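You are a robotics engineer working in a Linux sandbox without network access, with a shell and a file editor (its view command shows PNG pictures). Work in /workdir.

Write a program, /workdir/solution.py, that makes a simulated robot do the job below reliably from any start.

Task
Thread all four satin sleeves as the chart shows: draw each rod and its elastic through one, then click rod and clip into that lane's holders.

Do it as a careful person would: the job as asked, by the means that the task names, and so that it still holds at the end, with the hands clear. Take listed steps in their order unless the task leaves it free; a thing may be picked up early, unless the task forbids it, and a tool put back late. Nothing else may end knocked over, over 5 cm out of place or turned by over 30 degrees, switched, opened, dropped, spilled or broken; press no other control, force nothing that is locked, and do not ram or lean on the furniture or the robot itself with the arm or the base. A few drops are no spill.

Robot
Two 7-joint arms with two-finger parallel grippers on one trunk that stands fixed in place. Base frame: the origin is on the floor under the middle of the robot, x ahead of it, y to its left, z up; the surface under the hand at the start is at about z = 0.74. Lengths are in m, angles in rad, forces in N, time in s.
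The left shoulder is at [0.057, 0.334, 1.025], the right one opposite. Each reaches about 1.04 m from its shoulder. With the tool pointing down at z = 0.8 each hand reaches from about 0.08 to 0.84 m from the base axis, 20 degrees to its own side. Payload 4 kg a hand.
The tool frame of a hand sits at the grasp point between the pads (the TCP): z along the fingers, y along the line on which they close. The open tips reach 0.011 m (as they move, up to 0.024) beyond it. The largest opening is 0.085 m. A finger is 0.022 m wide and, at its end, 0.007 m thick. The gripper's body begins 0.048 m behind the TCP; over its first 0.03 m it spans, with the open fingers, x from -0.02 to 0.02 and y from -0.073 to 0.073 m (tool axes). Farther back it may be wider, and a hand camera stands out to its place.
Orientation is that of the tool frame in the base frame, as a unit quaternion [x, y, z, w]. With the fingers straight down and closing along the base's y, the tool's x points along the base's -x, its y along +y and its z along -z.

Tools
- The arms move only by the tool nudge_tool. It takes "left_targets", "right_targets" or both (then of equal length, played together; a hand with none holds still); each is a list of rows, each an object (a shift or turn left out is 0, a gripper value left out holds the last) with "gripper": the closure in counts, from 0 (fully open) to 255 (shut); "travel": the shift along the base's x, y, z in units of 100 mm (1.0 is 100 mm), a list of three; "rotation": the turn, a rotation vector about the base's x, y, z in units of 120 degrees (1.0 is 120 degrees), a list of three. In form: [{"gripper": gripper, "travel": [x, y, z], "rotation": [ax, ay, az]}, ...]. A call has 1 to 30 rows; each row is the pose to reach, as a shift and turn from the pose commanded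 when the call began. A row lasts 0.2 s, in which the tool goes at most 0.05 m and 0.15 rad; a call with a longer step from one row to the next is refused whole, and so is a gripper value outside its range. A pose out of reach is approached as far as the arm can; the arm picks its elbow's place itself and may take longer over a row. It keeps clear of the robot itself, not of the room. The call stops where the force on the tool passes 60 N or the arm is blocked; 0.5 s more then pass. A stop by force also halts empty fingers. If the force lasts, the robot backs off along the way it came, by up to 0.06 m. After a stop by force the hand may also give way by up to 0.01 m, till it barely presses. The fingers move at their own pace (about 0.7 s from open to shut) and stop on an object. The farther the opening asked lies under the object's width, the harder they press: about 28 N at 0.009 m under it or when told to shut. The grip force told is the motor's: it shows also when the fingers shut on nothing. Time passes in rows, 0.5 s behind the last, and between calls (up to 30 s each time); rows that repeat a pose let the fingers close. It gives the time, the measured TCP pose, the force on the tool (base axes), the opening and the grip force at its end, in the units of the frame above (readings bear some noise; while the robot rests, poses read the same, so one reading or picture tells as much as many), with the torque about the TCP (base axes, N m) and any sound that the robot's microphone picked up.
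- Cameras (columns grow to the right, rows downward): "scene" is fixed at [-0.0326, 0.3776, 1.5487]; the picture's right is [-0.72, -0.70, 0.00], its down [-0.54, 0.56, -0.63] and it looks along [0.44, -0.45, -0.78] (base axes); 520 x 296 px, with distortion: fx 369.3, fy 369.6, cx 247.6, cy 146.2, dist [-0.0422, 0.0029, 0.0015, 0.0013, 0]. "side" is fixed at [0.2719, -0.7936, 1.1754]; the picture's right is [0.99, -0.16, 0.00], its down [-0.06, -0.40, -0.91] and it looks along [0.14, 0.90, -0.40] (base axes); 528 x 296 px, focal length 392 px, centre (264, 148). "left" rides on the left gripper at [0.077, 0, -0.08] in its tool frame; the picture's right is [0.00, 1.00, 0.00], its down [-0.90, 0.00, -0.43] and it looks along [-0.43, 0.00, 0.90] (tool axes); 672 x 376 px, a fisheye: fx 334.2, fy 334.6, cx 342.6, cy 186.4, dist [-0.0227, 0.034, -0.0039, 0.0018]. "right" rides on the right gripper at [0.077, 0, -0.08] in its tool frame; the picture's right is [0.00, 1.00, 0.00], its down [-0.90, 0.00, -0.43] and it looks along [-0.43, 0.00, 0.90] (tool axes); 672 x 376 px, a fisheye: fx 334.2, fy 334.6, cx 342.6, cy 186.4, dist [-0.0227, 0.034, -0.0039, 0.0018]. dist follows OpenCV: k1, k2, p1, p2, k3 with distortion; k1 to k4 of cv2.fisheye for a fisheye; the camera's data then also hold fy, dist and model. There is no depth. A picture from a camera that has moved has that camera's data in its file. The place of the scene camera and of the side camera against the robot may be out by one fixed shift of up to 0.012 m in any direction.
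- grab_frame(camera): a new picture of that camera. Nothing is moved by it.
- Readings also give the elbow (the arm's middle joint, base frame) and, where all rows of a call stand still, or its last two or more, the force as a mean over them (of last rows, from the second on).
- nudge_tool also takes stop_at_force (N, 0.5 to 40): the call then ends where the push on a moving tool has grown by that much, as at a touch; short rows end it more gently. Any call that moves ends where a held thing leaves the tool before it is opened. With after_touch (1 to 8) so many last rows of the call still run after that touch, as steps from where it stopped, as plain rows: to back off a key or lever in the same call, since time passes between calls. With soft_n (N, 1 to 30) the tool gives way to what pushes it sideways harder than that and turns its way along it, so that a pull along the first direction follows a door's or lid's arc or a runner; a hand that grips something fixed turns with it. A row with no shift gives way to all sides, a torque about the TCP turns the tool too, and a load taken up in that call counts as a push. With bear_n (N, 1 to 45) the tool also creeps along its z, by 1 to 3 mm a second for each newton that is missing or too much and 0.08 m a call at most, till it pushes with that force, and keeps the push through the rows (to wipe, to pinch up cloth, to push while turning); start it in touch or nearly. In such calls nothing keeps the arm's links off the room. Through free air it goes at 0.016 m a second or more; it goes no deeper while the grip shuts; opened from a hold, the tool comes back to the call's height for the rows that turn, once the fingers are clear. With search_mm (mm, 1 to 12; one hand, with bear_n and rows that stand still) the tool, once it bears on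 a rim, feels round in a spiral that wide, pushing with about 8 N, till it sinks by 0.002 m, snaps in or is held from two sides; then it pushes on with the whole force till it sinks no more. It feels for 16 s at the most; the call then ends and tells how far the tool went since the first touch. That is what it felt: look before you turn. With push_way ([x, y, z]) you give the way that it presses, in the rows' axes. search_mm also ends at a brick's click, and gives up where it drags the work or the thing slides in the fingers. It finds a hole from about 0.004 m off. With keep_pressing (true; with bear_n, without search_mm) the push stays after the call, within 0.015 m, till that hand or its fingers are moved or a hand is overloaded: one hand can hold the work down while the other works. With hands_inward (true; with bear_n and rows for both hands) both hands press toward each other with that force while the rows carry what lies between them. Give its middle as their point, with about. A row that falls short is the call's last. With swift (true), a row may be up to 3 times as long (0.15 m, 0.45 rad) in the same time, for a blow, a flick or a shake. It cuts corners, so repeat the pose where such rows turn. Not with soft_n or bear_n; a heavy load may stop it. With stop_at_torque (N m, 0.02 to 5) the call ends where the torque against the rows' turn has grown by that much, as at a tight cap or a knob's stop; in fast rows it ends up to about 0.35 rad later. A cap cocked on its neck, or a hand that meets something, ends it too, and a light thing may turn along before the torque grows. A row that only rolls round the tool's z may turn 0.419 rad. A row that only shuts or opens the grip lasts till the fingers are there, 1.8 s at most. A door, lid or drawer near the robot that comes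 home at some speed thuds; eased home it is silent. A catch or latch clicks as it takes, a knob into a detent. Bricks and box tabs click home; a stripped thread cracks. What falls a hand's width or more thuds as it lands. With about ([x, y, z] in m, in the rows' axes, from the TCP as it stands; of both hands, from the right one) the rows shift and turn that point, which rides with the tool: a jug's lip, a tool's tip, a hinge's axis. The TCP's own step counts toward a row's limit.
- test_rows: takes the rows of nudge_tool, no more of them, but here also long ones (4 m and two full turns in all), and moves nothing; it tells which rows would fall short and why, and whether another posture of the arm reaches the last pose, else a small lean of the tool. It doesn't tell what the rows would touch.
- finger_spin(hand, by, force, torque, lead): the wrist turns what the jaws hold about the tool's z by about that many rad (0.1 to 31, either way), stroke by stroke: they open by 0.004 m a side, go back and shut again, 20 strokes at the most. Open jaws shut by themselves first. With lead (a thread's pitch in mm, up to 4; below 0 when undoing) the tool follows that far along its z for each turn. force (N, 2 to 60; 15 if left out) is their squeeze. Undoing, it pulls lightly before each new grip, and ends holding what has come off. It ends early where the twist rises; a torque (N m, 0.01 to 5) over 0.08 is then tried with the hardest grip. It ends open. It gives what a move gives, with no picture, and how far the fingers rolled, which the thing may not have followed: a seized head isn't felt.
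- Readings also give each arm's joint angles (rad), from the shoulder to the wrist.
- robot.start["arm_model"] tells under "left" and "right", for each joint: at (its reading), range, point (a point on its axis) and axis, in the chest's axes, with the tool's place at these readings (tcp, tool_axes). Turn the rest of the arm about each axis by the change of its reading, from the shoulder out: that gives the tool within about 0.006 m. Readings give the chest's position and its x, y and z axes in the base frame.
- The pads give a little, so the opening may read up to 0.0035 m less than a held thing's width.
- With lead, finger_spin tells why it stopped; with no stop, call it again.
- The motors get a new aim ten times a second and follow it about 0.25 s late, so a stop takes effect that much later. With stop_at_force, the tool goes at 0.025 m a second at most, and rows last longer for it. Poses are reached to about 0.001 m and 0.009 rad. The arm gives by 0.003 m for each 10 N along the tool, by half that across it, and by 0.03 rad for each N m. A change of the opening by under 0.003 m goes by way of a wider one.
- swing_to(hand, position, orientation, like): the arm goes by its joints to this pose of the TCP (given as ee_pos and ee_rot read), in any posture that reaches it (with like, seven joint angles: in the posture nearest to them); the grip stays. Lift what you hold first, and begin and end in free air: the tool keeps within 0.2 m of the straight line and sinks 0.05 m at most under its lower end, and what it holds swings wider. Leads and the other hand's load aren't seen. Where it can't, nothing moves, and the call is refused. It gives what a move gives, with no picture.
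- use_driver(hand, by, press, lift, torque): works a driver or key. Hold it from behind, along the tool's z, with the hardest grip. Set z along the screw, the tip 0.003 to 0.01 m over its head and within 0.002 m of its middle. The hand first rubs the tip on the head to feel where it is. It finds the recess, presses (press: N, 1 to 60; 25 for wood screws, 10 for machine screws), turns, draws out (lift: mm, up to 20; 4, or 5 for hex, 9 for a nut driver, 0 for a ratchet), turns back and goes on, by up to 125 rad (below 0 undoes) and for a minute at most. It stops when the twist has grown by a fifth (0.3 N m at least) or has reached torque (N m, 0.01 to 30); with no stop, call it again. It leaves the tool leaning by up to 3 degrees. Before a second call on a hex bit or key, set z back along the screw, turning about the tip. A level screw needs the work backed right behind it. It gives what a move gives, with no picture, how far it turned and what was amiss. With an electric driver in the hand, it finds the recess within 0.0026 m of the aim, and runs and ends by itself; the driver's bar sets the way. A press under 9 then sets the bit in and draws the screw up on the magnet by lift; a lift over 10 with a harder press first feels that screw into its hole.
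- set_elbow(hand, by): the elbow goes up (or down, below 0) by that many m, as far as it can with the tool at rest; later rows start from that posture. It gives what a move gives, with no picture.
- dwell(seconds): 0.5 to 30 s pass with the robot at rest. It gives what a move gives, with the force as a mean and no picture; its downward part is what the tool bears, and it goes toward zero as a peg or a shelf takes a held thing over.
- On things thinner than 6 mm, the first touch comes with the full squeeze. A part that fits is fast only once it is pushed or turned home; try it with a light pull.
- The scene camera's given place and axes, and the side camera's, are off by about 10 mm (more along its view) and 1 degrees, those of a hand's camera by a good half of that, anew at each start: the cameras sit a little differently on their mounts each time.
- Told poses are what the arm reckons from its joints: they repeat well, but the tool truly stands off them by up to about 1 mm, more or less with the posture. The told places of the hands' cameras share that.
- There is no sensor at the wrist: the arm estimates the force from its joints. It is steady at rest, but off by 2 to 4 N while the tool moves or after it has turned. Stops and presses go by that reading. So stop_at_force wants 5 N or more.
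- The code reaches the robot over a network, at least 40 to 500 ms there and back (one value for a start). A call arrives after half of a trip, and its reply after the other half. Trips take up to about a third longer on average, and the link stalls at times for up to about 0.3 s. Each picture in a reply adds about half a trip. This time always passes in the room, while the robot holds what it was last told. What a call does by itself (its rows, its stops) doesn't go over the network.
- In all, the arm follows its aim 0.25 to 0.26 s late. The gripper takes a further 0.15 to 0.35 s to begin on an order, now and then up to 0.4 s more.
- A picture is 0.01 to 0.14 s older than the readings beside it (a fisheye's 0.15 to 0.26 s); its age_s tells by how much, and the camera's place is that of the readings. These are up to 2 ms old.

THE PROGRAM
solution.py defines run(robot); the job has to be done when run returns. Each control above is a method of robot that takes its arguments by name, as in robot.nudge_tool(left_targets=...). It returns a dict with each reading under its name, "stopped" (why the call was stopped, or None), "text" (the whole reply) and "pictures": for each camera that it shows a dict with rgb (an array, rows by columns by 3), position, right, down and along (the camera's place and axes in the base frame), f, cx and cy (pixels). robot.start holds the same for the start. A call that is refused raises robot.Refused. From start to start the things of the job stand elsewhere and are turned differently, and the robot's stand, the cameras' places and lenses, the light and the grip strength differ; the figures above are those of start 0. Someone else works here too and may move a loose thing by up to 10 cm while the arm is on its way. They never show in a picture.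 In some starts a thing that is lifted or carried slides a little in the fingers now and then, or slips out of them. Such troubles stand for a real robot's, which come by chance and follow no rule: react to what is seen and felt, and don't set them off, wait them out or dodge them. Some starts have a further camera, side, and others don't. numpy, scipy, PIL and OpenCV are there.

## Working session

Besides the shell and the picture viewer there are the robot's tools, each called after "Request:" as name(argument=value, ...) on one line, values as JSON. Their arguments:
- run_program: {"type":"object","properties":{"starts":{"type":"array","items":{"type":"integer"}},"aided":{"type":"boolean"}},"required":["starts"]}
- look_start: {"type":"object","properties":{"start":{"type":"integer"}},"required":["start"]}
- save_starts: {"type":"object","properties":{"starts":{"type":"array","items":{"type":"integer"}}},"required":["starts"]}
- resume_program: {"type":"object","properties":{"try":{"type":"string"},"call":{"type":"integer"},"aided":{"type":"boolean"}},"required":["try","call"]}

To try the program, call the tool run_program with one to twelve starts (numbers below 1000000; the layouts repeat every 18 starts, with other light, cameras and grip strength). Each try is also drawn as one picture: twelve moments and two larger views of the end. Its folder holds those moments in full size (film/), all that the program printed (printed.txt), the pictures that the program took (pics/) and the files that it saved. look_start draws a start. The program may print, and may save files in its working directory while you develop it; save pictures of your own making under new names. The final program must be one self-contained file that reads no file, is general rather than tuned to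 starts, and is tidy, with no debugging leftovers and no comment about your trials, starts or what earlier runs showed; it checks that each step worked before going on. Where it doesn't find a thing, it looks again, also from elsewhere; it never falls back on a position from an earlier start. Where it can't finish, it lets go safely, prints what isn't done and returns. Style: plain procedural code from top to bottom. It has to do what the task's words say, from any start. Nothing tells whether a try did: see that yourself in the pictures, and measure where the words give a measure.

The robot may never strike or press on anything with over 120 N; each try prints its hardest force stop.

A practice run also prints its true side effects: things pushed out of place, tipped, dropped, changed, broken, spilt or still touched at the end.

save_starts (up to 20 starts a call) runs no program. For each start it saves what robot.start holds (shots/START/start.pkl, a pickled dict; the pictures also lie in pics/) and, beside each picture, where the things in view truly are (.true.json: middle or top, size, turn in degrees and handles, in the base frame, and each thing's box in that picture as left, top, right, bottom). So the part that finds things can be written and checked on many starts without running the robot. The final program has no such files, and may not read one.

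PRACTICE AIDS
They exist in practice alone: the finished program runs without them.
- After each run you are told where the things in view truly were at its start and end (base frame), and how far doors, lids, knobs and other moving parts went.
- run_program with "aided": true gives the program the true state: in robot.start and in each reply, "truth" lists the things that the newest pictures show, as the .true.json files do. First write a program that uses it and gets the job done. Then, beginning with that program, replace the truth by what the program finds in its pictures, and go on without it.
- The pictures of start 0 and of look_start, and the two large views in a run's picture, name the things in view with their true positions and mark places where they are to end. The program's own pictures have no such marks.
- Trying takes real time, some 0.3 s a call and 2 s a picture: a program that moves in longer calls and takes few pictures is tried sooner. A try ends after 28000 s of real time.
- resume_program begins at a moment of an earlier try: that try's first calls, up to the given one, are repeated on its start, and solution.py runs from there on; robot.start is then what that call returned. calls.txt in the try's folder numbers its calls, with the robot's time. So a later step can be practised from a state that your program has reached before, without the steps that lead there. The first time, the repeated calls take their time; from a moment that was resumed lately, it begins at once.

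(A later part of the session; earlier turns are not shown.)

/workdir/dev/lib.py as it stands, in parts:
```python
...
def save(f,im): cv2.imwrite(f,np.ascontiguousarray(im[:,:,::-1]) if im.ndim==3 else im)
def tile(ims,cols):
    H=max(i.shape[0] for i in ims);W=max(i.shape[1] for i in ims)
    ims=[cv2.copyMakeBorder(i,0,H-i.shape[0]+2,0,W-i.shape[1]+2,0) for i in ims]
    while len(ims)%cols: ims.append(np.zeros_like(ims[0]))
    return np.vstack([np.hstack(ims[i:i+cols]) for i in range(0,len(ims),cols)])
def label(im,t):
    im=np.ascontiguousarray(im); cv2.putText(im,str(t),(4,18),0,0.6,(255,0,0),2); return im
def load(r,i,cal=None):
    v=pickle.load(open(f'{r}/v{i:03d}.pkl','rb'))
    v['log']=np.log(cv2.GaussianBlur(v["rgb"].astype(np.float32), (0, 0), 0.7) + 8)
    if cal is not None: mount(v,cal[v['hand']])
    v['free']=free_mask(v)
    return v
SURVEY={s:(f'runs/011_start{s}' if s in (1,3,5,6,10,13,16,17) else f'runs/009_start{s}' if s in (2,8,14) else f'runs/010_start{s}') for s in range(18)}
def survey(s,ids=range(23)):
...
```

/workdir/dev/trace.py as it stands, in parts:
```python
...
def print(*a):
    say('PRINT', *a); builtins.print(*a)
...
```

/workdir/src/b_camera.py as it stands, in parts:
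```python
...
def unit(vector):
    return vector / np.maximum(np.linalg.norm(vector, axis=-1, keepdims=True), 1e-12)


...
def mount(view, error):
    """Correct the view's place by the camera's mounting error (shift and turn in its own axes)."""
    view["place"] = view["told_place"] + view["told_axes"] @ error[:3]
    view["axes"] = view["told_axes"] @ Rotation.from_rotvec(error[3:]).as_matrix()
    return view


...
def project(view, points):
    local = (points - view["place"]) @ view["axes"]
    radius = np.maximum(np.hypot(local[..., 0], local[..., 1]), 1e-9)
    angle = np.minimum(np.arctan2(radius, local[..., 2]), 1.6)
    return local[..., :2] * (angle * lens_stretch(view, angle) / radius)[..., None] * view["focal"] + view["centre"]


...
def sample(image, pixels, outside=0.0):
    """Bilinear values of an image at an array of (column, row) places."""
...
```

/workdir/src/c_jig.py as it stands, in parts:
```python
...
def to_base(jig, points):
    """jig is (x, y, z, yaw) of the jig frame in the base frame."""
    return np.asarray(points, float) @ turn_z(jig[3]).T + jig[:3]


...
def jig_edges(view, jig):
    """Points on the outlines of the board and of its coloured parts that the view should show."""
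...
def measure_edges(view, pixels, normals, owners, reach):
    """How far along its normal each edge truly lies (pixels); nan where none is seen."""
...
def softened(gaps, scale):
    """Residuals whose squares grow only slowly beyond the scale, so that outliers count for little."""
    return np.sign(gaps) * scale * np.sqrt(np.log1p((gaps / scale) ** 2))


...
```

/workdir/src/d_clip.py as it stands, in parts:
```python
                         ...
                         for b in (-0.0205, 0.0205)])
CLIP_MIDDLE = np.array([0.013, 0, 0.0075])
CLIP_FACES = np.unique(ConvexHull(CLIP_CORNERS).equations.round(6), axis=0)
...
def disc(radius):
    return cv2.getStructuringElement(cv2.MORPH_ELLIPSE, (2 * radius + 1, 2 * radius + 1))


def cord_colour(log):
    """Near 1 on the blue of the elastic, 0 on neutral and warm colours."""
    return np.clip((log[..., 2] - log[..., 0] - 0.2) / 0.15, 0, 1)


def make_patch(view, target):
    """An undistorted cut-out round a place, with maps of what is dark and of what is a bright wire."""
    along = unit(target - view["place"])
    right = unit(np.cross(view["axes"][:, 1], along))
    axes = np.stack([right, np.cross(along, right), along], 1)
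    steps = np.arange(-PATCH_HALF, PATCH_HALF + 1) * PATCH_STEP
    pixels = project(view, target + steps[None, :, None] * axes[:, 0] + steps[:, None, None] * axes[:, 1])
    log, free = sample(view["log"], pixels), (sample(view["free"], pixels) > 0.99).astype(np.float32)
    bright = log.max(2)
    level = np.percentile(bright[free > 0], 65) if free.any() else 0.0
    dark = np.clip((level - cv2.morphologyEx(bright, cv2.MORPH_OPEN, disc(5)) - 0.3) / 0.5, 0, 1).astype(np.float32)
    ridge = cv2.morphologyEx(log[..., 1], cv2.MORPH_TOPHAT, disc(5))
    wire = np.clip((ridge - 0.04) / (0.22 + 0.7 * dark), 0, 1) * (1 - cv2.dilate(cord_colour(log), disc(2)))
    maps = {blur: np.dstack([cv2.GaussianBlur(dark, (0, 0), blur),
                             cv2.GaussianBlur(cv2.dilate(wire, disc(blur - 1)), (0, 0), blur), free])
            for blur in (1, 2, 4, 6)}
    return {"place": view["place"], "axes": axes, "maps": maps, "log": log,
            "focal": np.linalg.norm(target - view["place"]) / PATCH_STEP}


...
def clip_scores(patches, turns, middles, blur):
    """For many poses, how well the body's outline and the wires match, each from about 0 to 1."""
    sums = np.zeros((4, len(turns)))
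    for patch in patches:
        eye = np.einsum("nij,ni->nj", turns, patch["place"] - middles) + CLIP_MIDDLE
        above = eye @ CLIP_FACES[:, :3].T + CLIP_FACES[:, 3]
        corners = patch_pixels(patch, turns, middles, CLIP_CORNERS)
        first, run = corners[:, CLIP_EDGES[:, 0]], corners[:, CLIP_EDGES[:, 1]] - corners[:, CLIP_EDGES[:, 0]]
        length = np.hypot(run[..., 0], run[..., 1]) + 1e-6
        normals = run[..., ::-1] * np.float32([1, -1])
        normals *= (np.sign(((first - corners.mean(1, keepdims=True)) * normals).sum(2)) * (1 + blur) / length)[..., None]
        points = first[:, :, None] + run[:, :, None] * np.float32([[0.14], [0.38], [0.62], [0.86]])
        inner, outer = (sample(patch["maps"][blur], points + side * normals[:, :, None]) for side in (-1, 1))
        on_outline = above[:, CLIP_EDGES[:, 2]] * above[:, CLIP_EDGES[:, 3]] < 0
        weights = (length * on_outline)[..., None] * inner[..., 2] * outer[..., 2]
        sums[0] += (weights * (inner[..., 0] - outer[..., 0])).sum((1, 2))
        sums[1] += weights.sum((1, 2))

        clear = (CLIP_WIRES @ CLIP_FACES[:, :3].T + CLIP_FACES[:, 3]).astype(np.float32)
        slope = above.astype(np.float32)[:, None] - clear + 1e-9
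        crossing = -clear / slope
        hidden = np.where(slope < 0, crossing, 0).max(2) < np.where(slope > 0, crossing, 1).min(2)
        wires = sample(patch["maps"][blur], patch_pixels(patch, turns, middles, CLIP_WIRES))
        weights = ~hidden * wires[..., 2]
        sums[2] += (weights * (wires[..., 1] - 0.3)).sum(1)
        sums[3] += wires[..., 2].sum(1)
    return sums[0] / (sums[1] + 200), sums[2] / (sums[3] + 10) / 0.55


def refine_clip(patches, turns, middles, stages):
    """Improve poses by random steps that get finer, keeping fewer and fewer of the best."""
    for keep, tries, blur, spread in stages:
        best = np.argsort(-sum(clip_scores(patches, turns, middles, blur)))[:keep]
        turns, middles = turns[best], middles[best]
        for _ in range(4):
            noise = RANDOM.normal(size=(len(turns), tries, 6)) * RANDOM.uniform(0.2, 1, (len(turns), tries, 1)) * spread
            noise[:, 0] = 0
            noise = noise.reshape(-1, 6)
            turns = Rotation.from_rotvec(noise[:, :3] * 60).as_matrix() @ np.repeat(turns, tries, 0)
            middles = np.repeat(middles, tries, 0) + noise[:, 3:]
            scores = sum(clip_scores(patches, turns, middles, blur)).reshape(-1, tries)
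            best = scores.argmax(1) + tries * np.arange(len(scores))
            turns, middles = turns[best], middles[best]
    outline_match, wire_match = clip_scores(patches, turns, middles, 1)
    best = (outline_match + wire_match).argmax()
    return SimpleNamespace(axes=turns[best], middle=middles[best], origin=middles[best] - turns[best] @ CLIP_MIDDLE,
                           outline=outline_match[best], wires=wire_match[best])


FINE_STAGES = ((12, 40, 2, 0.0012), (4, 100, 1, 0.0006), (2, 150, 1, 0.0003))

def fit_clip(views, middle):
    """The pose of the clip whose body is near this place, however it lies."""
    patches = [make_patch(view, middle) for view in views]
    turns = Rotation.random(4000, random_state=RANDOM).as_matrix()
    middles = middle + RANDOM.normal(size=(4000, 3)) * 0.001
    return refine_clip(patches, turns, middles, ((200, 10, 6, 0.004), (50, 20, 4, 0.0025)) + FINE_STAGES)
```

View /workdir/v/c.png

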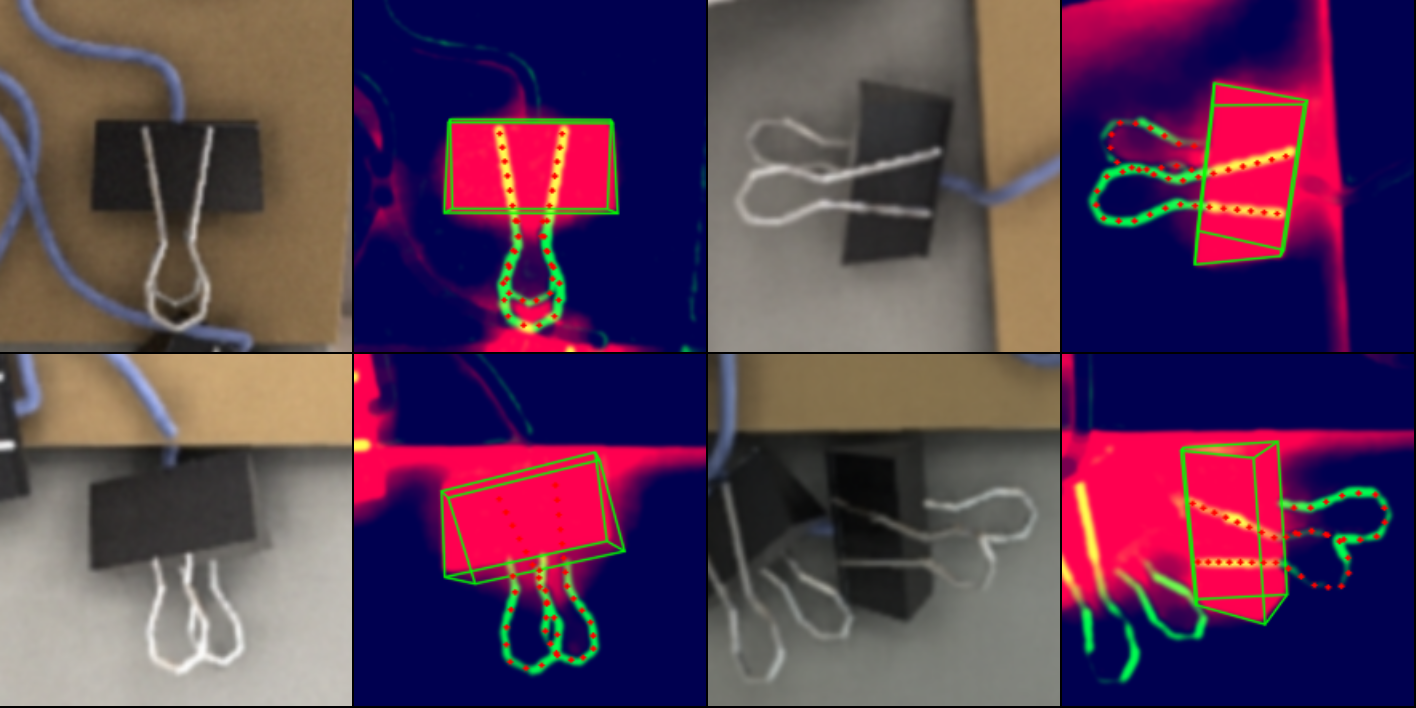

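```bash
cd /workdir; python - <<'E'
s=open('src/d_clip.py').read()
s=s.replace("disc(5)) - 0.3) / 0.5, 0, 1)","disc(5)) - 0.2) / 1.1, 0, 1)")
s=s.replace("(0.22 + 0.7 * dark)","(0.22 + 0.6 * dark)")
s=s.replace("(weights * (inner[..., 0] - outer[..., 0]))","(weights * np.tanh((inner[..., 0] - outer[..., 0]) / 0.35))")
open('src/d_clip.py','w').write(s)
E
python dev/t_clip.py 2 3 4 5 6 7 8 9 > /tmp/a.txt & sleep 1; python dev/t_clip.py 0 1 10 11 12 13 14 15 16 17 > /tmp/b.txt; wait; cat /tmp/a.txt /tmp/b.txt | cut -c1-70
```

```text
2 0 true 179.0 0 fit 179 2 d [ 0.   1.7 -3.4] sc 0.69 0.87 t 0.6
2 1 true 4.0 0 fit 3 3 d [-1.6  2.2 -4. ] sc 0.68 0.67 t 0.6
2 2 true 144.0 0 fit 144 1 d [-0.1  0.9 -4.7] sc 0.65 0.76 t 0.6
2 3 true -119.0 0 fit -118 2 d [-0.9  1.7 -3.2] sc 0.55 0.66 t 0.6
3 0 true -83.0 15 fit -84 17 d [ 0.5  0.6 -0.3] sc 0.41 0.78 t 0.5
3 1 true -90.0 0 fit -90 0 d [-0.4  1.4 -0.8] sc 0.60 0.95 t 0.5
3 2 true -179.0 18 fit -180 18 d [ 1.1  0.6 -0.5] sc 0.51 0.70 t 0.5
3 3 true -135.0 5 fit -135 5 d [ 0.2  1.1 -1. ] sc 0.29 0.73 t 0.5
4 0 true 100.0 0 fit 99 0 d [ 1.2 -2.5  4.4] sc 0.63 0.79 t 0.5
4 1 true -95.0 0 fit -95 0 d [ 0.4 -0.5  1.7] sc 0.30 0.77 t 0.5
4 2 true 94.0 14 fit 94 14 d [ 0.2 -2.   1.8] sc 0.60 0.60 t 0.5
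4 3 true -41.0 0 fit -41 1 d [-0.1 -1.4  4.3] sc 0.62 0.56 t 0.5
5 0 true -151.0 20 fit -151 19 d [0.7 0.1 0.2] sc 0.54 0.92 t 0.5
5 1 true -101.0 2 fit -100 2 d [0.4 0.9 0.5] sc 0.19 0.88 t 0.5
5 2 true 29.0 22 fit 29 21 d [-1.1 -1.4  1.5] sc 0.63 0.64 t 0.5
5 3 true 92.0 24 fit 92 23 d [-0.6 -1.5  1.4] sc 0.68 0.69 t 0.6
6 0 true -9.0 0 fit -9 1 d [-2.1 -0.6  1.3] sc 0.67 0.95 t 0.6
6 1 true -90.0 0 fit -91 2 d [-1.5  1.9 -1.2] sc 0.49 0.91 t 0.5
6 2 true -78.0 0 fit -78 0 d [-1.1  0.5 -0.2] sc 0.50 0.83 t 0.5
6 3 true -156.0 16 fit -154 16 d [ 0.4  0.6 -0.5] sc 0.50 0.87 t 0.5
7 0 true -101.0 0 fit -101 0 d [0.9 0.8 1.6] sc 0.44 0.94 t 0.5
7 1 true 101.0 27 fit 101 27 d [ 0.2 -1.5  0.4] sc 0.45 0.57 t 0.5
7 2 true -150.0 21 fit -158 12 d [ 1.4 -1.   1. ] sc 0.31 0.74 t 0.5
7 3 true 38.0 23 fit 37 22 d [ 0.9 -1.8  4.5] sc 0.54 0.55 t 0.5
8 0 true -90.0 0 fit -91 2 d [0.1 1.1 1.4] sc 0.53 0.88 t 0.5
8 1 true 36.0 0 fit 35 0 d [-0.7 -0.5  1.8] sc 0.62 0.71 t 0.5
8 2 true 103.0 27 fit 99 31 d [ 1.3 -0.4 -0.7] sc 0.42 0.26 t 0.5
8 3 true 89.0 20 fit 89 19 d [-0.2 -1.8  3.6] sc 0.57 0.76 t 0.5
9 0 true -90.0 0 fit -90 0 d [-1.5 -0.3  2.2] sc 0.53 0.96 t 0.6
9 1 true -93.0 0 fit -92 1 d [-1.2 -1.6  3.2] sc 0.46 0.75 t 0.5
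9 2 true -118.0 0 fit -118 1 d [-1.1 -1.2  1.7] sc 0.56 0.89 t 0.5
9 3 true -158.0 0 fit -158 1 d [-0.2 -1.4  0.7] sc 0.52 0.75 t 0.5
0 0 true -90.0 0 fit -90 0 d [-0.3  1.2  1.6] sc 0.62 1.02 t 0.6
0 1 true -169.0 0 fit -169 1 d [0.9 1.5 0.5] sc 0.73 0.87 t 0.5
0 2 true -129.0 18 fit -129 17 d [0.3 1.  0.2] sc 0.37 0.86 t 0.5
0 3 true -1.0 18 fit -1 17 d [-1.2  1.   1.3] sc 0.65 0.72 t 0.5
1 0 true -90.0 0 fit -90 1 d [-1.2  1.7 -1.8] sc 0.56 0.98 t 0.5
1 1 true -117.0 17 fit -117 18 d [-0.5  1.3 -2.7] sc 0.41 0.83 t 0.5
1 2 true 166.0 0 fit 167 3 d [ 1.3  1.8 -4.1] sc 0.58 0.81 t 0.5
1 3 true -130.0 17 fit -130 17 d [ 0.1 -0.   0.2] sc 0.38 0.88 t 0.5
10 0 true 116.0 0 fit 116 1 d [-0.2  1.1 -1.1] sc 0.70 0.96 t 0.5
10 1 true -173.0 0 fit -172 1 d [-0.3  1.7 -2.8] sc 0.58 1.04 t 0.5
10 2 true 12.0 22 fit 12 20 d [-1.6  0.9 -1. ] sc 0.52 0.69 t 0.5
10 3 true -84.0 139 fit -75 11 d [ 3.  -3.4  8. ] sc 0.42 0.30 t 0.5
11 0 true 141.0 0 fit 141 0 d [ 1.3 -1.6  4.5] sc 0.67 0.83 t 0.5
11 1 true -114.0 0 fit -113 0 d [ 1.3 -0.8  4.7] sc 0.52 0.81 t 0.5
11 2 true 97.0 28 fit 96 26 d [-0.5 -1.9  4.2] sc 0.62 0.81 t 0.5
11 3 true -179.0 0 fit -180 1 d [ 1.6 -1.   4.5] sc 0.67 0.83 t 0.5
12 0 true -50.0 8 fit -49 7 d [-2.   0.2  0.6] sc 0.52 0.71 t 0.5
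12 1 true 4.0 0 fit 3 1 d [-1.9 -1.2  2. ] sc 0.41 0.64 t 0.5
12 2 true -34.0 0 fit -33 1 d [-2.5 -0.   1.8] sc 0.68 0.85 t 0.5
12 3 true 102.0 5 fit 103 5 d [-2.  -1.6  2.4] sc 0.62 0.91 t 0.5
13 0 true 25.0 6 fit 24 7 d [-0.8  0.5 -1.4] sc 0.56 0.67 t 0.5
13 1 true -90.0 0 fit -90 0 d [ 0.1  2.3 -1.9] sc 0.57 0.99 t 0.5
13 2 true -5.0 17 fit -6 17 d [-0.2  1.9 -2.6] sc 0.64 0.85 t 0.5
13 3 true -10.0 0 fit -10 2 d [-0.7  1.3 -1.9] sc 0.68 0.69 t 0.5
14 0 true 162.0 0 fit 162 0 d [ 1.1 -1.3  2.3] sc 0.68 0.71 t 0.5
14 1 true -92.0 18 fit -92 20 d [0.4 0.2 0.4] sc 0.34 0.71 t 0.5
14 2 true -102.0 0 fit -102 1 d [-0.   1.3  0.6] sc 0.49 1.00 t 0.5
14 3 true -90.0 0 fit -90 1 d [-0.2  0.4  0.6] sc 0.51 0.97 t 0.6
15 0 true -90.0 0 fit -90 0 d [-0.4  0.5  1.8] sc 0.56 1.01 t 0.6
15 1 true 113.0 5 fit 113 5 d [ 0.1 -2.3  3.9] sc 0.51 0.88 t 0.5
15 2 true 165.0 0 fit 165 0 d [ 0.4 -1.9  2.7] sc 0.62 0.76 t 0.6
15 3 true -98.0 0 fit -97 1 d [-1.2  0.2  0.6] sc 0.49 0.91 t 0.5
16 0 true -130.0 20 fit -130 19 d [-0.5 -0.5  1.4] sc 0.49 0.93 t 0.5
16 1 true 163.0 0 fit 164 1 d [ 0.2 -1.   2.1] sc 0.55 0.79 t 0.5
16 2 true 68.0 7 fit 68 7 d [-1.  -1.6  0.5] sc 0.57 0.86 t 0.5
16 3 true -124.0 0 fit -124 1 d [-0.4  0.5  1. ] sc 0.43 0.94 t 0.5
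17 0 true 58.0 8 fit 58 7 d [-1.2 -1.   4.2] sc 0.49 0.92 t 0.5
17 1 true -86.0 0 fit -86 1 d [-0.9  0.1  3.9] sc 0.52 0.98 t 0.5
17 2 true -112.0 0 fit -112 1 d [-2.3  0.5  3.3] sc 0.52 0.73 t 0.5
17 3 true -141.0 16 fit -140 15 d [-1.4 -0.6  2.2] sc 0.45 0.97 t 0.5
```

```bash
cd /workdir; cat > /tmp/m.py <<'E'
import sys; sys.path.insert(0,'dev')
from lib import *
for s in (2,11,4,17,0):
    j,V,T=survey(s,range(23)); tj=[t for t in T if t['name']=='threading jig'][0]
    e=pickle.load(open(SURVEY[s]+'/cal.pk','rb'))[1]
    V=[v for v in V if v['hand']=='left']
    F=[]
    for v in V:
        p,px,n,o=jig_edges(v,j); sh=measure_edges(v,px,n,o,3); k=np.isfinite(sh)
        F.append((p[k],(px+sh[:,None]*n)[k],n[k])); v['f0']=v['focal'].copy(); v['c0']=v['centre'].copy()
    def res(x,mode):
        out=[]
        for v,(p,t,n) in zip(V,F):
            v['focal']=v['f0']*(1+x[10]*(mode>0)); v['centre']=v['c0']+x[11:13]*300*(mode>1)
            out.append(((project(mount(v,x[4:10]),to_base(x[:4],p))-t)*n).sum(1))
        return np.concatenate([softened(np.concatenate(out),0.6),[(x[2]-0.752)/(0.0003 if mode<3 else 1)],x[10:]*1e-2])
    x0=np.concatenate([j,e['left'],[0,0,0]])
    print(s,tj['centre'],tj['foot_top_z'],'start',(x0[:10]*1000).round(1),(res(x0,0)**2).mean().round(3))
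    for mode in (0,1,2,3):
        r=least_squares(res,x0,args=(mode,),x_scale=1e-3); print('   ',mode,(r.x*1000).round(1),(r.fun**2).mean().round(3))
E
python /tmp/m.py
```

```text
2 [0.374, -0.238, 0.773] [0.74, 0.807] start [ 3.723e+02 -2.372e+02  7.521e+02  1.470e+01  4.800e+00 -5.000e-01
 -2.300e+00 -2.000e+00  6.900e+00 -1.600e+00] 0.283
    0 [ 3.716e+02 -2.369e+02  7.520e+02  1.190e+01  5.500e+00  5.000e-01
 -1.900e+00  1.000e-01  4.400e+00 -0.000e+00  0.000e+00  0.000e+00
  0.000e+00] 0.246
    1 [ 3.716e+02 -2.369e+02  7.520e+02  1.180e+01  5.600e+00  5.000e-01
 -2.800e+00  1.000e-01  3.800e+00 -1.000e-01  2.600e+00  0.000e+00
  0.000e+00] 0.243
    2 [ 3.716e+02 -2.370e+02  7.520e+02  1.170e+01  5.600e+00  4.000e-01
 -2.700e+00  1.200e+00  3.500e+00  0.000e+00  2.400e+00 -4.000e-01
 -1.100e+00] 0.243
    3 [ 3.716e+02 -2.370e+02  7.693e+02  1.170e+01  5.600e+00  7.900e+00
 -1.850e+01  1.100e+00  3.900e+00  1.000e-01  2.700e+00  1.000e-01
 -1.100e+00] 0.243
11 [0.479, -0.13, 0.773] [0.74, 0.807] start [ 479.6 -129.8  752.    -2.1   -3.5    5.9    1.2    2.7  -12.6   -2.8] 0.33
    0 [ 4.802e+02 -1.319e+02  7.520e+02 -1.700e+00 -4.000e+00  3.000e+00
 -7.000e-01 -3.800e+00 -1.110e+01 -2.900e+00  0.000e+00  0.000e+00
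  0.000e+00] 0.166
    1 [ 4.802e+02 -1.319e+02  7.520e+02 -1.700e+00 -4.100e+00  3.000e+00
 -6.000e-01 -3.800e+00 -1.100e+01 -2.900e+00 -3.000e-01  0.000e+00
  0.000e+00] 0.166
    2 [ 4.801e+02 -1.320e+02  7.520e+02 -1.800e+00 -4.200e+00  2.800e+00
 -5.000e-01 -1.200e+00 -1.260e+01 -2.400e+00 -4.000e-01 -1.900e+00
 -3.100e+00] 0.163
    3 [ 480.1 -132.   700.5   -2.3   -4.2  -19.3   46.3   -1.2  -12.2   -2.1
   -1.1   -1.6   -2.9] 0.161
4 [0.419, -0.192, 0.773] [0.74, 0.807] start [ 419.3 -191.9  752.   -11.     6.4    1.4    1.    -4.1    6.9    2.9] 0.335
    0 [ 4.206e+02 -1.935e+02  7.520e+02 -8.400e+00  4.900e+00 -5.000e-01
 -2.000e-01 -8.000e+00  9.500e+00  3.000e-01  0.000e+00  0.000e+00
  0.000e+00] 0.203
    1 [ 4.206e+02 -1.934e+02  7.520e+02 -8.300e+00  4.800e+00 -5.000e-01
  3.000e-01 -8.100e+00  9.900e+00  3.000e-01 -1.600e+00  0.000e+00
  0.000e+00] 0.202
    2 [ 4.205e+02 -1.936e+02  7.520e+02 -8.500e+00  4.900e+00 -7.000e-01
  5.000e-01 -5.700e+00  1.350e+01  8.000e-01 -2.200e+00  4.400e+00
 -2.600e+00] 0.2
    3 [ 420.5 -193.6  759.2   -8.5    4.9    2.4   -6.    -5.7   13.6    0.8
   -2.2    4.5   -2.7] 0.2
17 [0.374, -0.059, 0.773] [0.74, 0.807] start [ 3.737e+02 -5.880e+01  7.520e+02  9.600e+00 -3.000e+00 -3.700e+00
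 -5.400e+00 -3.000e-01  9.200e+00 -1.930e+01] 0.308
    0 [372.4 -60.4 752.1   4.7  -1.9  -5.8  -6.8  -5.1   5.8 -14.9   0.    0.
   0. ] 0.189
    1 [ 3.724e+02 -6.040e+01  7.521e+02  4.600e+00 -1.900e+00 -5.800e+00
 -6.700e+00 -5.100e+00  5.800e+00 -1.490e+01 -3.000e-01  0.000e+00
  0.000e+00] 0.189
    2 [ 3.724e+02 -6.040e+01  7.521e+02  4.700e+00 -2.000e+00 -5.900e+00
 -6.600e+00 -3.800e+00  5.300e+00 -1.490e+01 -4.000e-01 -7.000e-01
 -1.400e+00] 0.188
    3 [ 3.724e+02 -6.040e+01  7.543e+02  4.500e+00 -1.900e+00 -4.800e+00
 -8.700e+00 -3.700e+00  4.600e+00 -1.480e+01 -2.000e-01 -1.300e+00
 -1.400e+00] 0.188
0 [0.419, -0.146, 0.773] [0.74, 0.807] start [ 4.190e+02 -1.451e+02  7.520e+02  2.000e-01 -2.800e+00 -8.300e+00
  4.700e+00 -1.040e+01 -3.100e+00 -1.200e+00] 0.172
    0 [ 4.188e+02 -1.451e+02  7.520e+02 -1.000e-01 -2.500e+00 -8.000e+00
  4.900e+00 -9.400e+00 -3.800e+00 -1.100e+00  0.000e+00  0.000e+00
  0.000e+00] 0.167
    1 [ 4.188e+02 -1.451e+02  7.520e+02 -1.000e-01 -2.600e+00 -8.000e+00
  5.100e+00 -9.400e+00 -3.600e+00 -1.100e+00 -6.000e-01  0.000e+00
  0.000e+00] 0.167
    2 [ 4.188e+02 -1.451e+02  7.520e+02 -1.000e-01 -2.600e+00 -8.000e+00
  5.100e+00 -8.800e+00 -3.900e+00 -1.000e+00 -6.000e-01 -3.000e-01
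 -6.000e-01] 0.166
    3 [ 4.187e+02 -1.451e+02  7.260e+02 -2.000e-01 -2.600e+00 -1.930e+01
  2.850e+01 -8.700e+00 -4.200e+00 -8.000e-01 -6.000e-01 -6.000e-01
 -9.000e-01] 0.166
```

```bash
cd /workdir; python - <<'E'
s=open('src/d_clip.py').read()
s=s.replace("CLIP_MIDDLE = np.array([0.013, 0, 0.0075])","CLIP_MIDDLE = np.array([0.0135, 0, 0.0069])\nCLIP_FLIP = Rotation.from_rotvec(np.pi * unit(np.array([21.25, 0, 7.75]))).as_matrix()")
s=s.replace("""        turns, middles = turns[best], middles[best]
        for _ in range(4):""","""        turns, middles = turns[best], middles[best]
        if flip:
            turns, middles = np.vstack([turns, turns @ CLIP_FLIP]), np.vstack([middles, middles])
        for _ in range(4):""")
s=s.replace("for keep, tries, blur, spread in stages:","for keep, flip, tries, blur, spread in stages:")
s=s.replace("((12, 40, 2, 0.0012), (4, 100, 1, 0.0006), (2, 150, 1, 0.0003))","((10, True, 40, 2, 0.0012), (4, False, 100, 1, 0.0006), (2, False, 150, 1, 0.0003))")
s=s.replace("((200, 10, 6, 0.004), (50, 20, 4, 0.0025))","((250, False, 10, 6, 0.004), (40, True, 25, 4, 0.0025))")
open('src/d_clip.py','w').write(s)
E
python dev/t_clip.py 10 8 7| cut -c1-70
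cat > /tmp/m.py <<'E'
import sys; sys.path.insert(0,'dev')
from lib import *
def plan(view,j,step=0.001):
    U,W=np.meshgrid(np.arange(-0.25,0.3,step),np.arange(-0.05,0.75,step),indexing='ij')
    px=project(view,to_base(j,np.stack([U,W,np.full_like(U,0.004)],-1)))
    rgb=sample(view['rgb'],px); free=sample(view['free'],px)>0.99
    log=np.log(cv2.GaussianBlur(rgb.astype(np.float32),(0,0),0.7)+8); bg=np.log(cv2.medianBlur(rgb,19).astype(np.float32)+8)
    d=log-bg
    lum=np.abs(d.mean(2)); ch=(d[...,2]-d[...,0])
    cord=cord_colour(log)
    return rgb*free[...,None],(np.dstack([np.clip(lum/0.2,0,1),np.clip(ch/0.3,0,1),cord])*255*free[...,None]).astype(np.uint8)
ims=[]
for s,i in ((14,13),(14,4),(10,4),(12,6)):
    j,V,T=survey(s,[i]); a,b=plan(V[0],j); ims+=[label(a,s),b]
save('v/m.png',cv2.resize(tile(ims,2),None,fx=0.8,fy=0.8,interpolation=cv2.INTER_AREA))
E
python /tmp/m.py
```

```text
10 0 true 116.0 0 fit 116 1 d [-0.2  1.  -1.2] sc 0.69 0.96 t 0.7
10 1 true -173.0 0 fit -172 1 d [-0.2  1.5 -2.1] sc 0.59 1.04 t 0.7
10 2 true 12.0 22 fit 12 20 d [-1.6  1.1 -1.6] sc 0.52 0.69 t 0.7
10 3 true -84.0 139 fit -83 139 d [-0.8  2.1 -1.3] sc 0.26 0.59 t 0.7
8 0 true -90.0 0 fit -90 1 d [0.1 0.8 1.5] sc 0.51 0.90 t 0.7
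8 1 true 36.0 0 fit 35 1 d [-0.7 -0.5  1.8] sc 0.62 0.71 t 0.7
8 2 true 103.0 27 fit 99 31 d [ 1.4 -0.8  0.6] sc 0.41 0.27 t 0.7
8 3 true 89.0 20 fit 89 19 d [-0.2 -1.7  3.3] sc 0.58 0.76 t 0.7
7 0 true -101.0 0 fit -101 1 d [0.8 0.9 1.3] sc 0.43 0.94 t 0.7
7 1 true 101.0 27 fit 100 27 d [ 0.3 -1.4  0.1] sc 0.45 0.56 t 0.6
7 2 true -150.0 21 fit -158 12 d [ 1.3 -1.1  1.4] sc 0.31 0.75 t 0.6
7 3 true 38.0 23 fit 37 22 d [ 0.9 -1.8  4.6] sc 0.54 0.55 t 0.6
```

View /workdir/v/m.png

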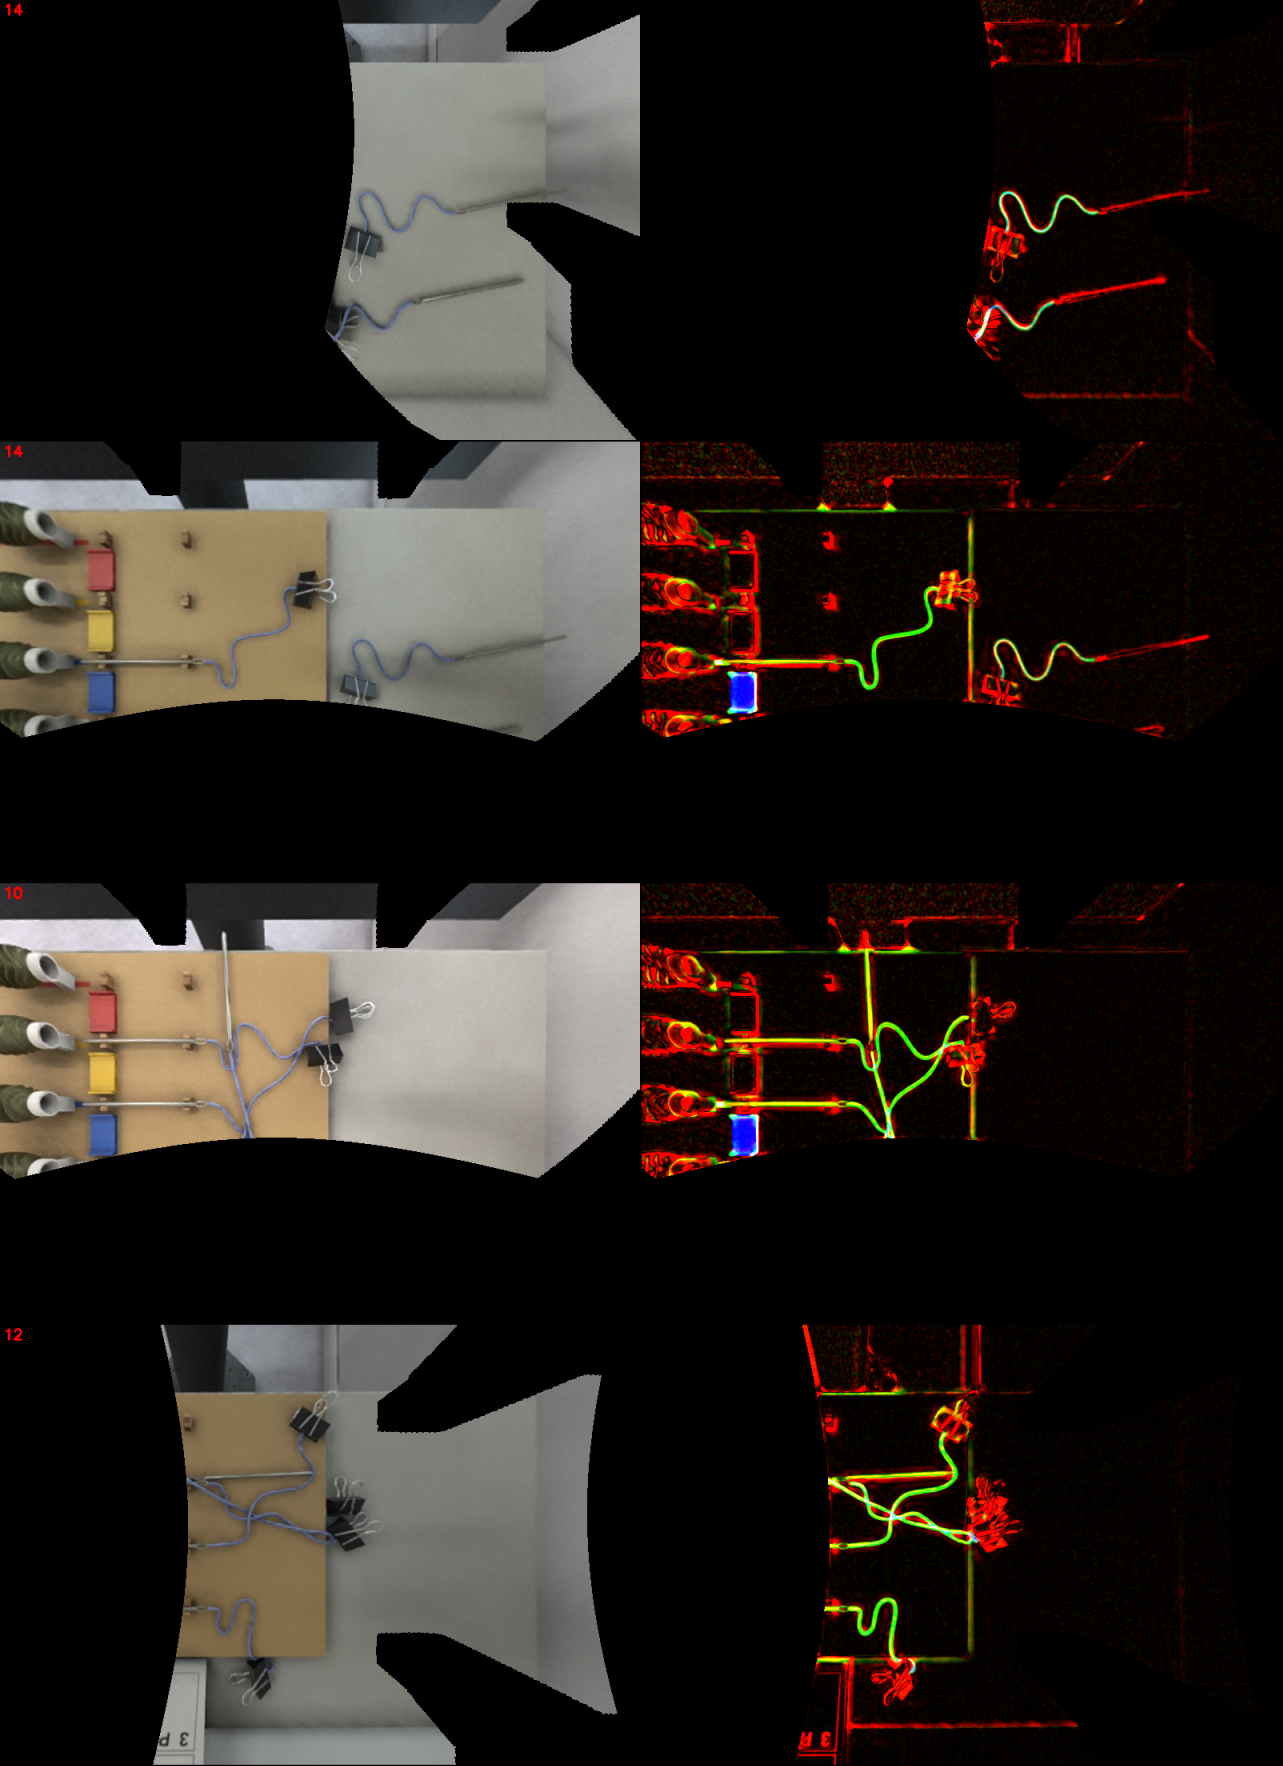

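```bash
cd /workdir; cat > /tmp/m.py <<'E'
import sys; sys.path.insert(0,'dev')
from lib import *
for s in range(18):
    j,V,T=survey(s,[6,9]); out=[]
    for v in V:
        br=v['log'][...,2]-v['log'][...,0]
        U,W=np.meshgrid(np.arange(-0.14,0.14,0.0005),np.arange(0.2,0.35,0.0005)); P=to_base(j,np.stack([U,W,0*U],-1)); px=project(v,P); f=sample(v['free'],px)>0.99
        b=sample(br,px)[f]
        P2=to_base(j,np.stack([U,W+0.2,0*U-0.012],-1)); px=project(v,P2); f=sample(v['free'],px)>0.99; t=sample(br,px)[f]
        rods=[]
        for r in T:
            if r['name']=='jig rod' and r['centre'][2]>0.752:
                a=np.radians(r['yaw']); d=np.array([np.cos(a),np.sin(a),0]); n=np.array([-d[1],d[0],0])
                px=project(v,np.array(r['centre'])+np.linspace(-0.055,0.05,40)[:,None,None]*d+np.linspace(-0.004,0.004,9)[None,:,None]*n); f=sample(v['free'],px).min(1)>0.99
                rods+=list(sample(br,px).max(1)[f])
        out.append('board %.2f table %.2f rod %.2f..%.2f cord p99 %.2f p99.8 %.2f'%(np.median(b),np.median(t),np.median(rods),np.percentile(rods,90),np.percentile(b,99),np.percentile(b,99.8)))
    print(s,' | '.join(out))
E
python /tmp/m.py
```

```text
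0 board -0.54 table -0.09 rod -0.14..-0.13 cord p99 0.24 p99.8 0.32 | board -0.56 table -0.09 rod -0.11..-0.09 cord p99 0.29 p99.8 0.37
1 board -0.54 table -0.08 rod -0.13..-0.10 cord p99 0.22 p99.8 0.29 | board -0.55 table -0.08 rod -0.11..-0.09 cord p99 0.26 p99.8 0.31
2 board -0.60 table -0.15 rod -0.19..-0.18 cord p99 0.13 p99.8 0.17 | board -0.62 table -0.14 rod -0.17..-0.15 cord p99 0.16 p99.8 0.20
numpy/_core/fromnumeric.py:3860: RuntimeWarning: Mean of empty slice.
  return _methods._mean(a, axis=axis, dtype=dtype,
numpy/_core/_methods.py:144: RuntimeWarning: invalid value encountered in scalar divide
  ret = ret.dtype.type(ret / rcount)
Traceback (most recent call last):
  File "/tmp/m.py", line 16, in <module>
    out.append('board %.2f table %.2f rod %.2f..%.2f cord p99 %.2f p99.8 %.2f'%(np.median(b),np.median(t),np.median(rods),np.percentile(rods,90),np.percentile(b,99),np.percentile(b,99.8)))
                                                                                                                          ~~~~~~~~~~~~~^^^^^^^^^
IndexError: index -1 is out of bounds for axis 0 with size 0
```

```bash
cd /workdir; sed -i 's/rods=\[\]/rods=[0]/; s/range(18)/range(3,18)/' /tmp/m.py; python /tmp/m.py 2>/dev/null
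```

```text
3 board -0.53 table -0.08 rod 0.00..0.00 cord p99 0.22 p99.8 0.25 | board -0.55 table -0.08 rod -0.10..-0.08 cord p99 0.26 p99.8 0.29
4 board -0.61 table -0.16 rod -0.19..-0.07 cord p99 0.14 p99.8 0.18 | board -0.62 table -0.15 rod -0.18..-0.15 cord p99 0.17 p99.8 0.21
5 board -0.50 table -0.05 rod -0.08..-0.03 cord p99 0.31 p99.8 0.40 | board -0.51 table -0.05 rod -0.07..-0.04 cord p99 0.37 p99.8 0.42
6 board -0.54 table -0.11 rod -0.12..-0.10 cord p99 0.18 p99.8 0.22 | board -0.55 table -0.11 rod -0.10..-0.06 cord p99 0.23 p99.8 0.27
7 board -0.57 table -0.16 rod -0.09..-0.02 cord p99 0.14 p99.8 0.19 | board -0.56 table -0.15 rod -0.15..-0.07 cord p99 0.18 p99.8 0.22
8 board -0.46 table -0.01 rod -0.06..-0.03 cord p99 0.29 p99.8 0.32 | board -0.48 table -0.01 rod -0.05..-0.03 cord p99 0.32 p99.8 0.36
9 board -0.51 table -0.06 rod -0.10..-0.09 cord p99 0.25 p99.8 0.29 | board -0.52 table -0.06 rod -0.07..-0.03 cord p99 0.28 p99.8 0.33
10 board -0.51 table -0.07 rod -0.10..-0.06 cord p99 0.26 p99.8 0.35 | board -0.50 table -0.07 rod -0.10..-0.06 cord p99 0.30 p99.8 0.35
11 board -0.48 table -0.05 rod -0.07..-0.02 cord p99 0.25 p99.8 0.30 | board -0.48 table -0.04 rod -0.07..-0.02 cord p99 0.27 p99.8 0.32
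12 board -0.48 table -0.05 rod -0.08..-0.04 cord p99 0.29 p99.8 0.37 | board -0.48 table -0.05 rod -0.05..-0.02 cord p99 0.31 p99.8 0.39
13 board -0.47 table -0.01 rod -0.04..-0.01 cord p99 0.30 p99.8 0.33 | board -0.47 table -0.01 rod -0.03..-0.01 cord p99 0.32 p99.8 0.36
14 board -0.47 table -0.05 rod -0.08..-0.05 cord p99 0.22 p99.8 0.26 | board -0.45 table -0.04 rod -0.08..-0.03 cord p99 0.23 p99.8 0.28
15 board -0.60 table -0.17 rod -0.20..-0.17 cord p99 0.20 p99.8 0.28 | board -0.62 table -0.17 rod -0.18..-0.15 cord p99 0.22 p99.8 0.30
16 board -0.63 table -0.17 rod -0.16..-0.12 cord p99 0.11 p99.8 0.18 | board -0.64 table -0.17 rod -0.13..-0.10 cord p99 0.12 p99.8 0.17
17 board -0.61 table -0.18 rod -0.18..-0.17 cord p99 0.12 p99.8 0.16 | board -0.60 table -0.17 rod -0.15..-0.12 cord p99 0.14 p99.8 0.19
```

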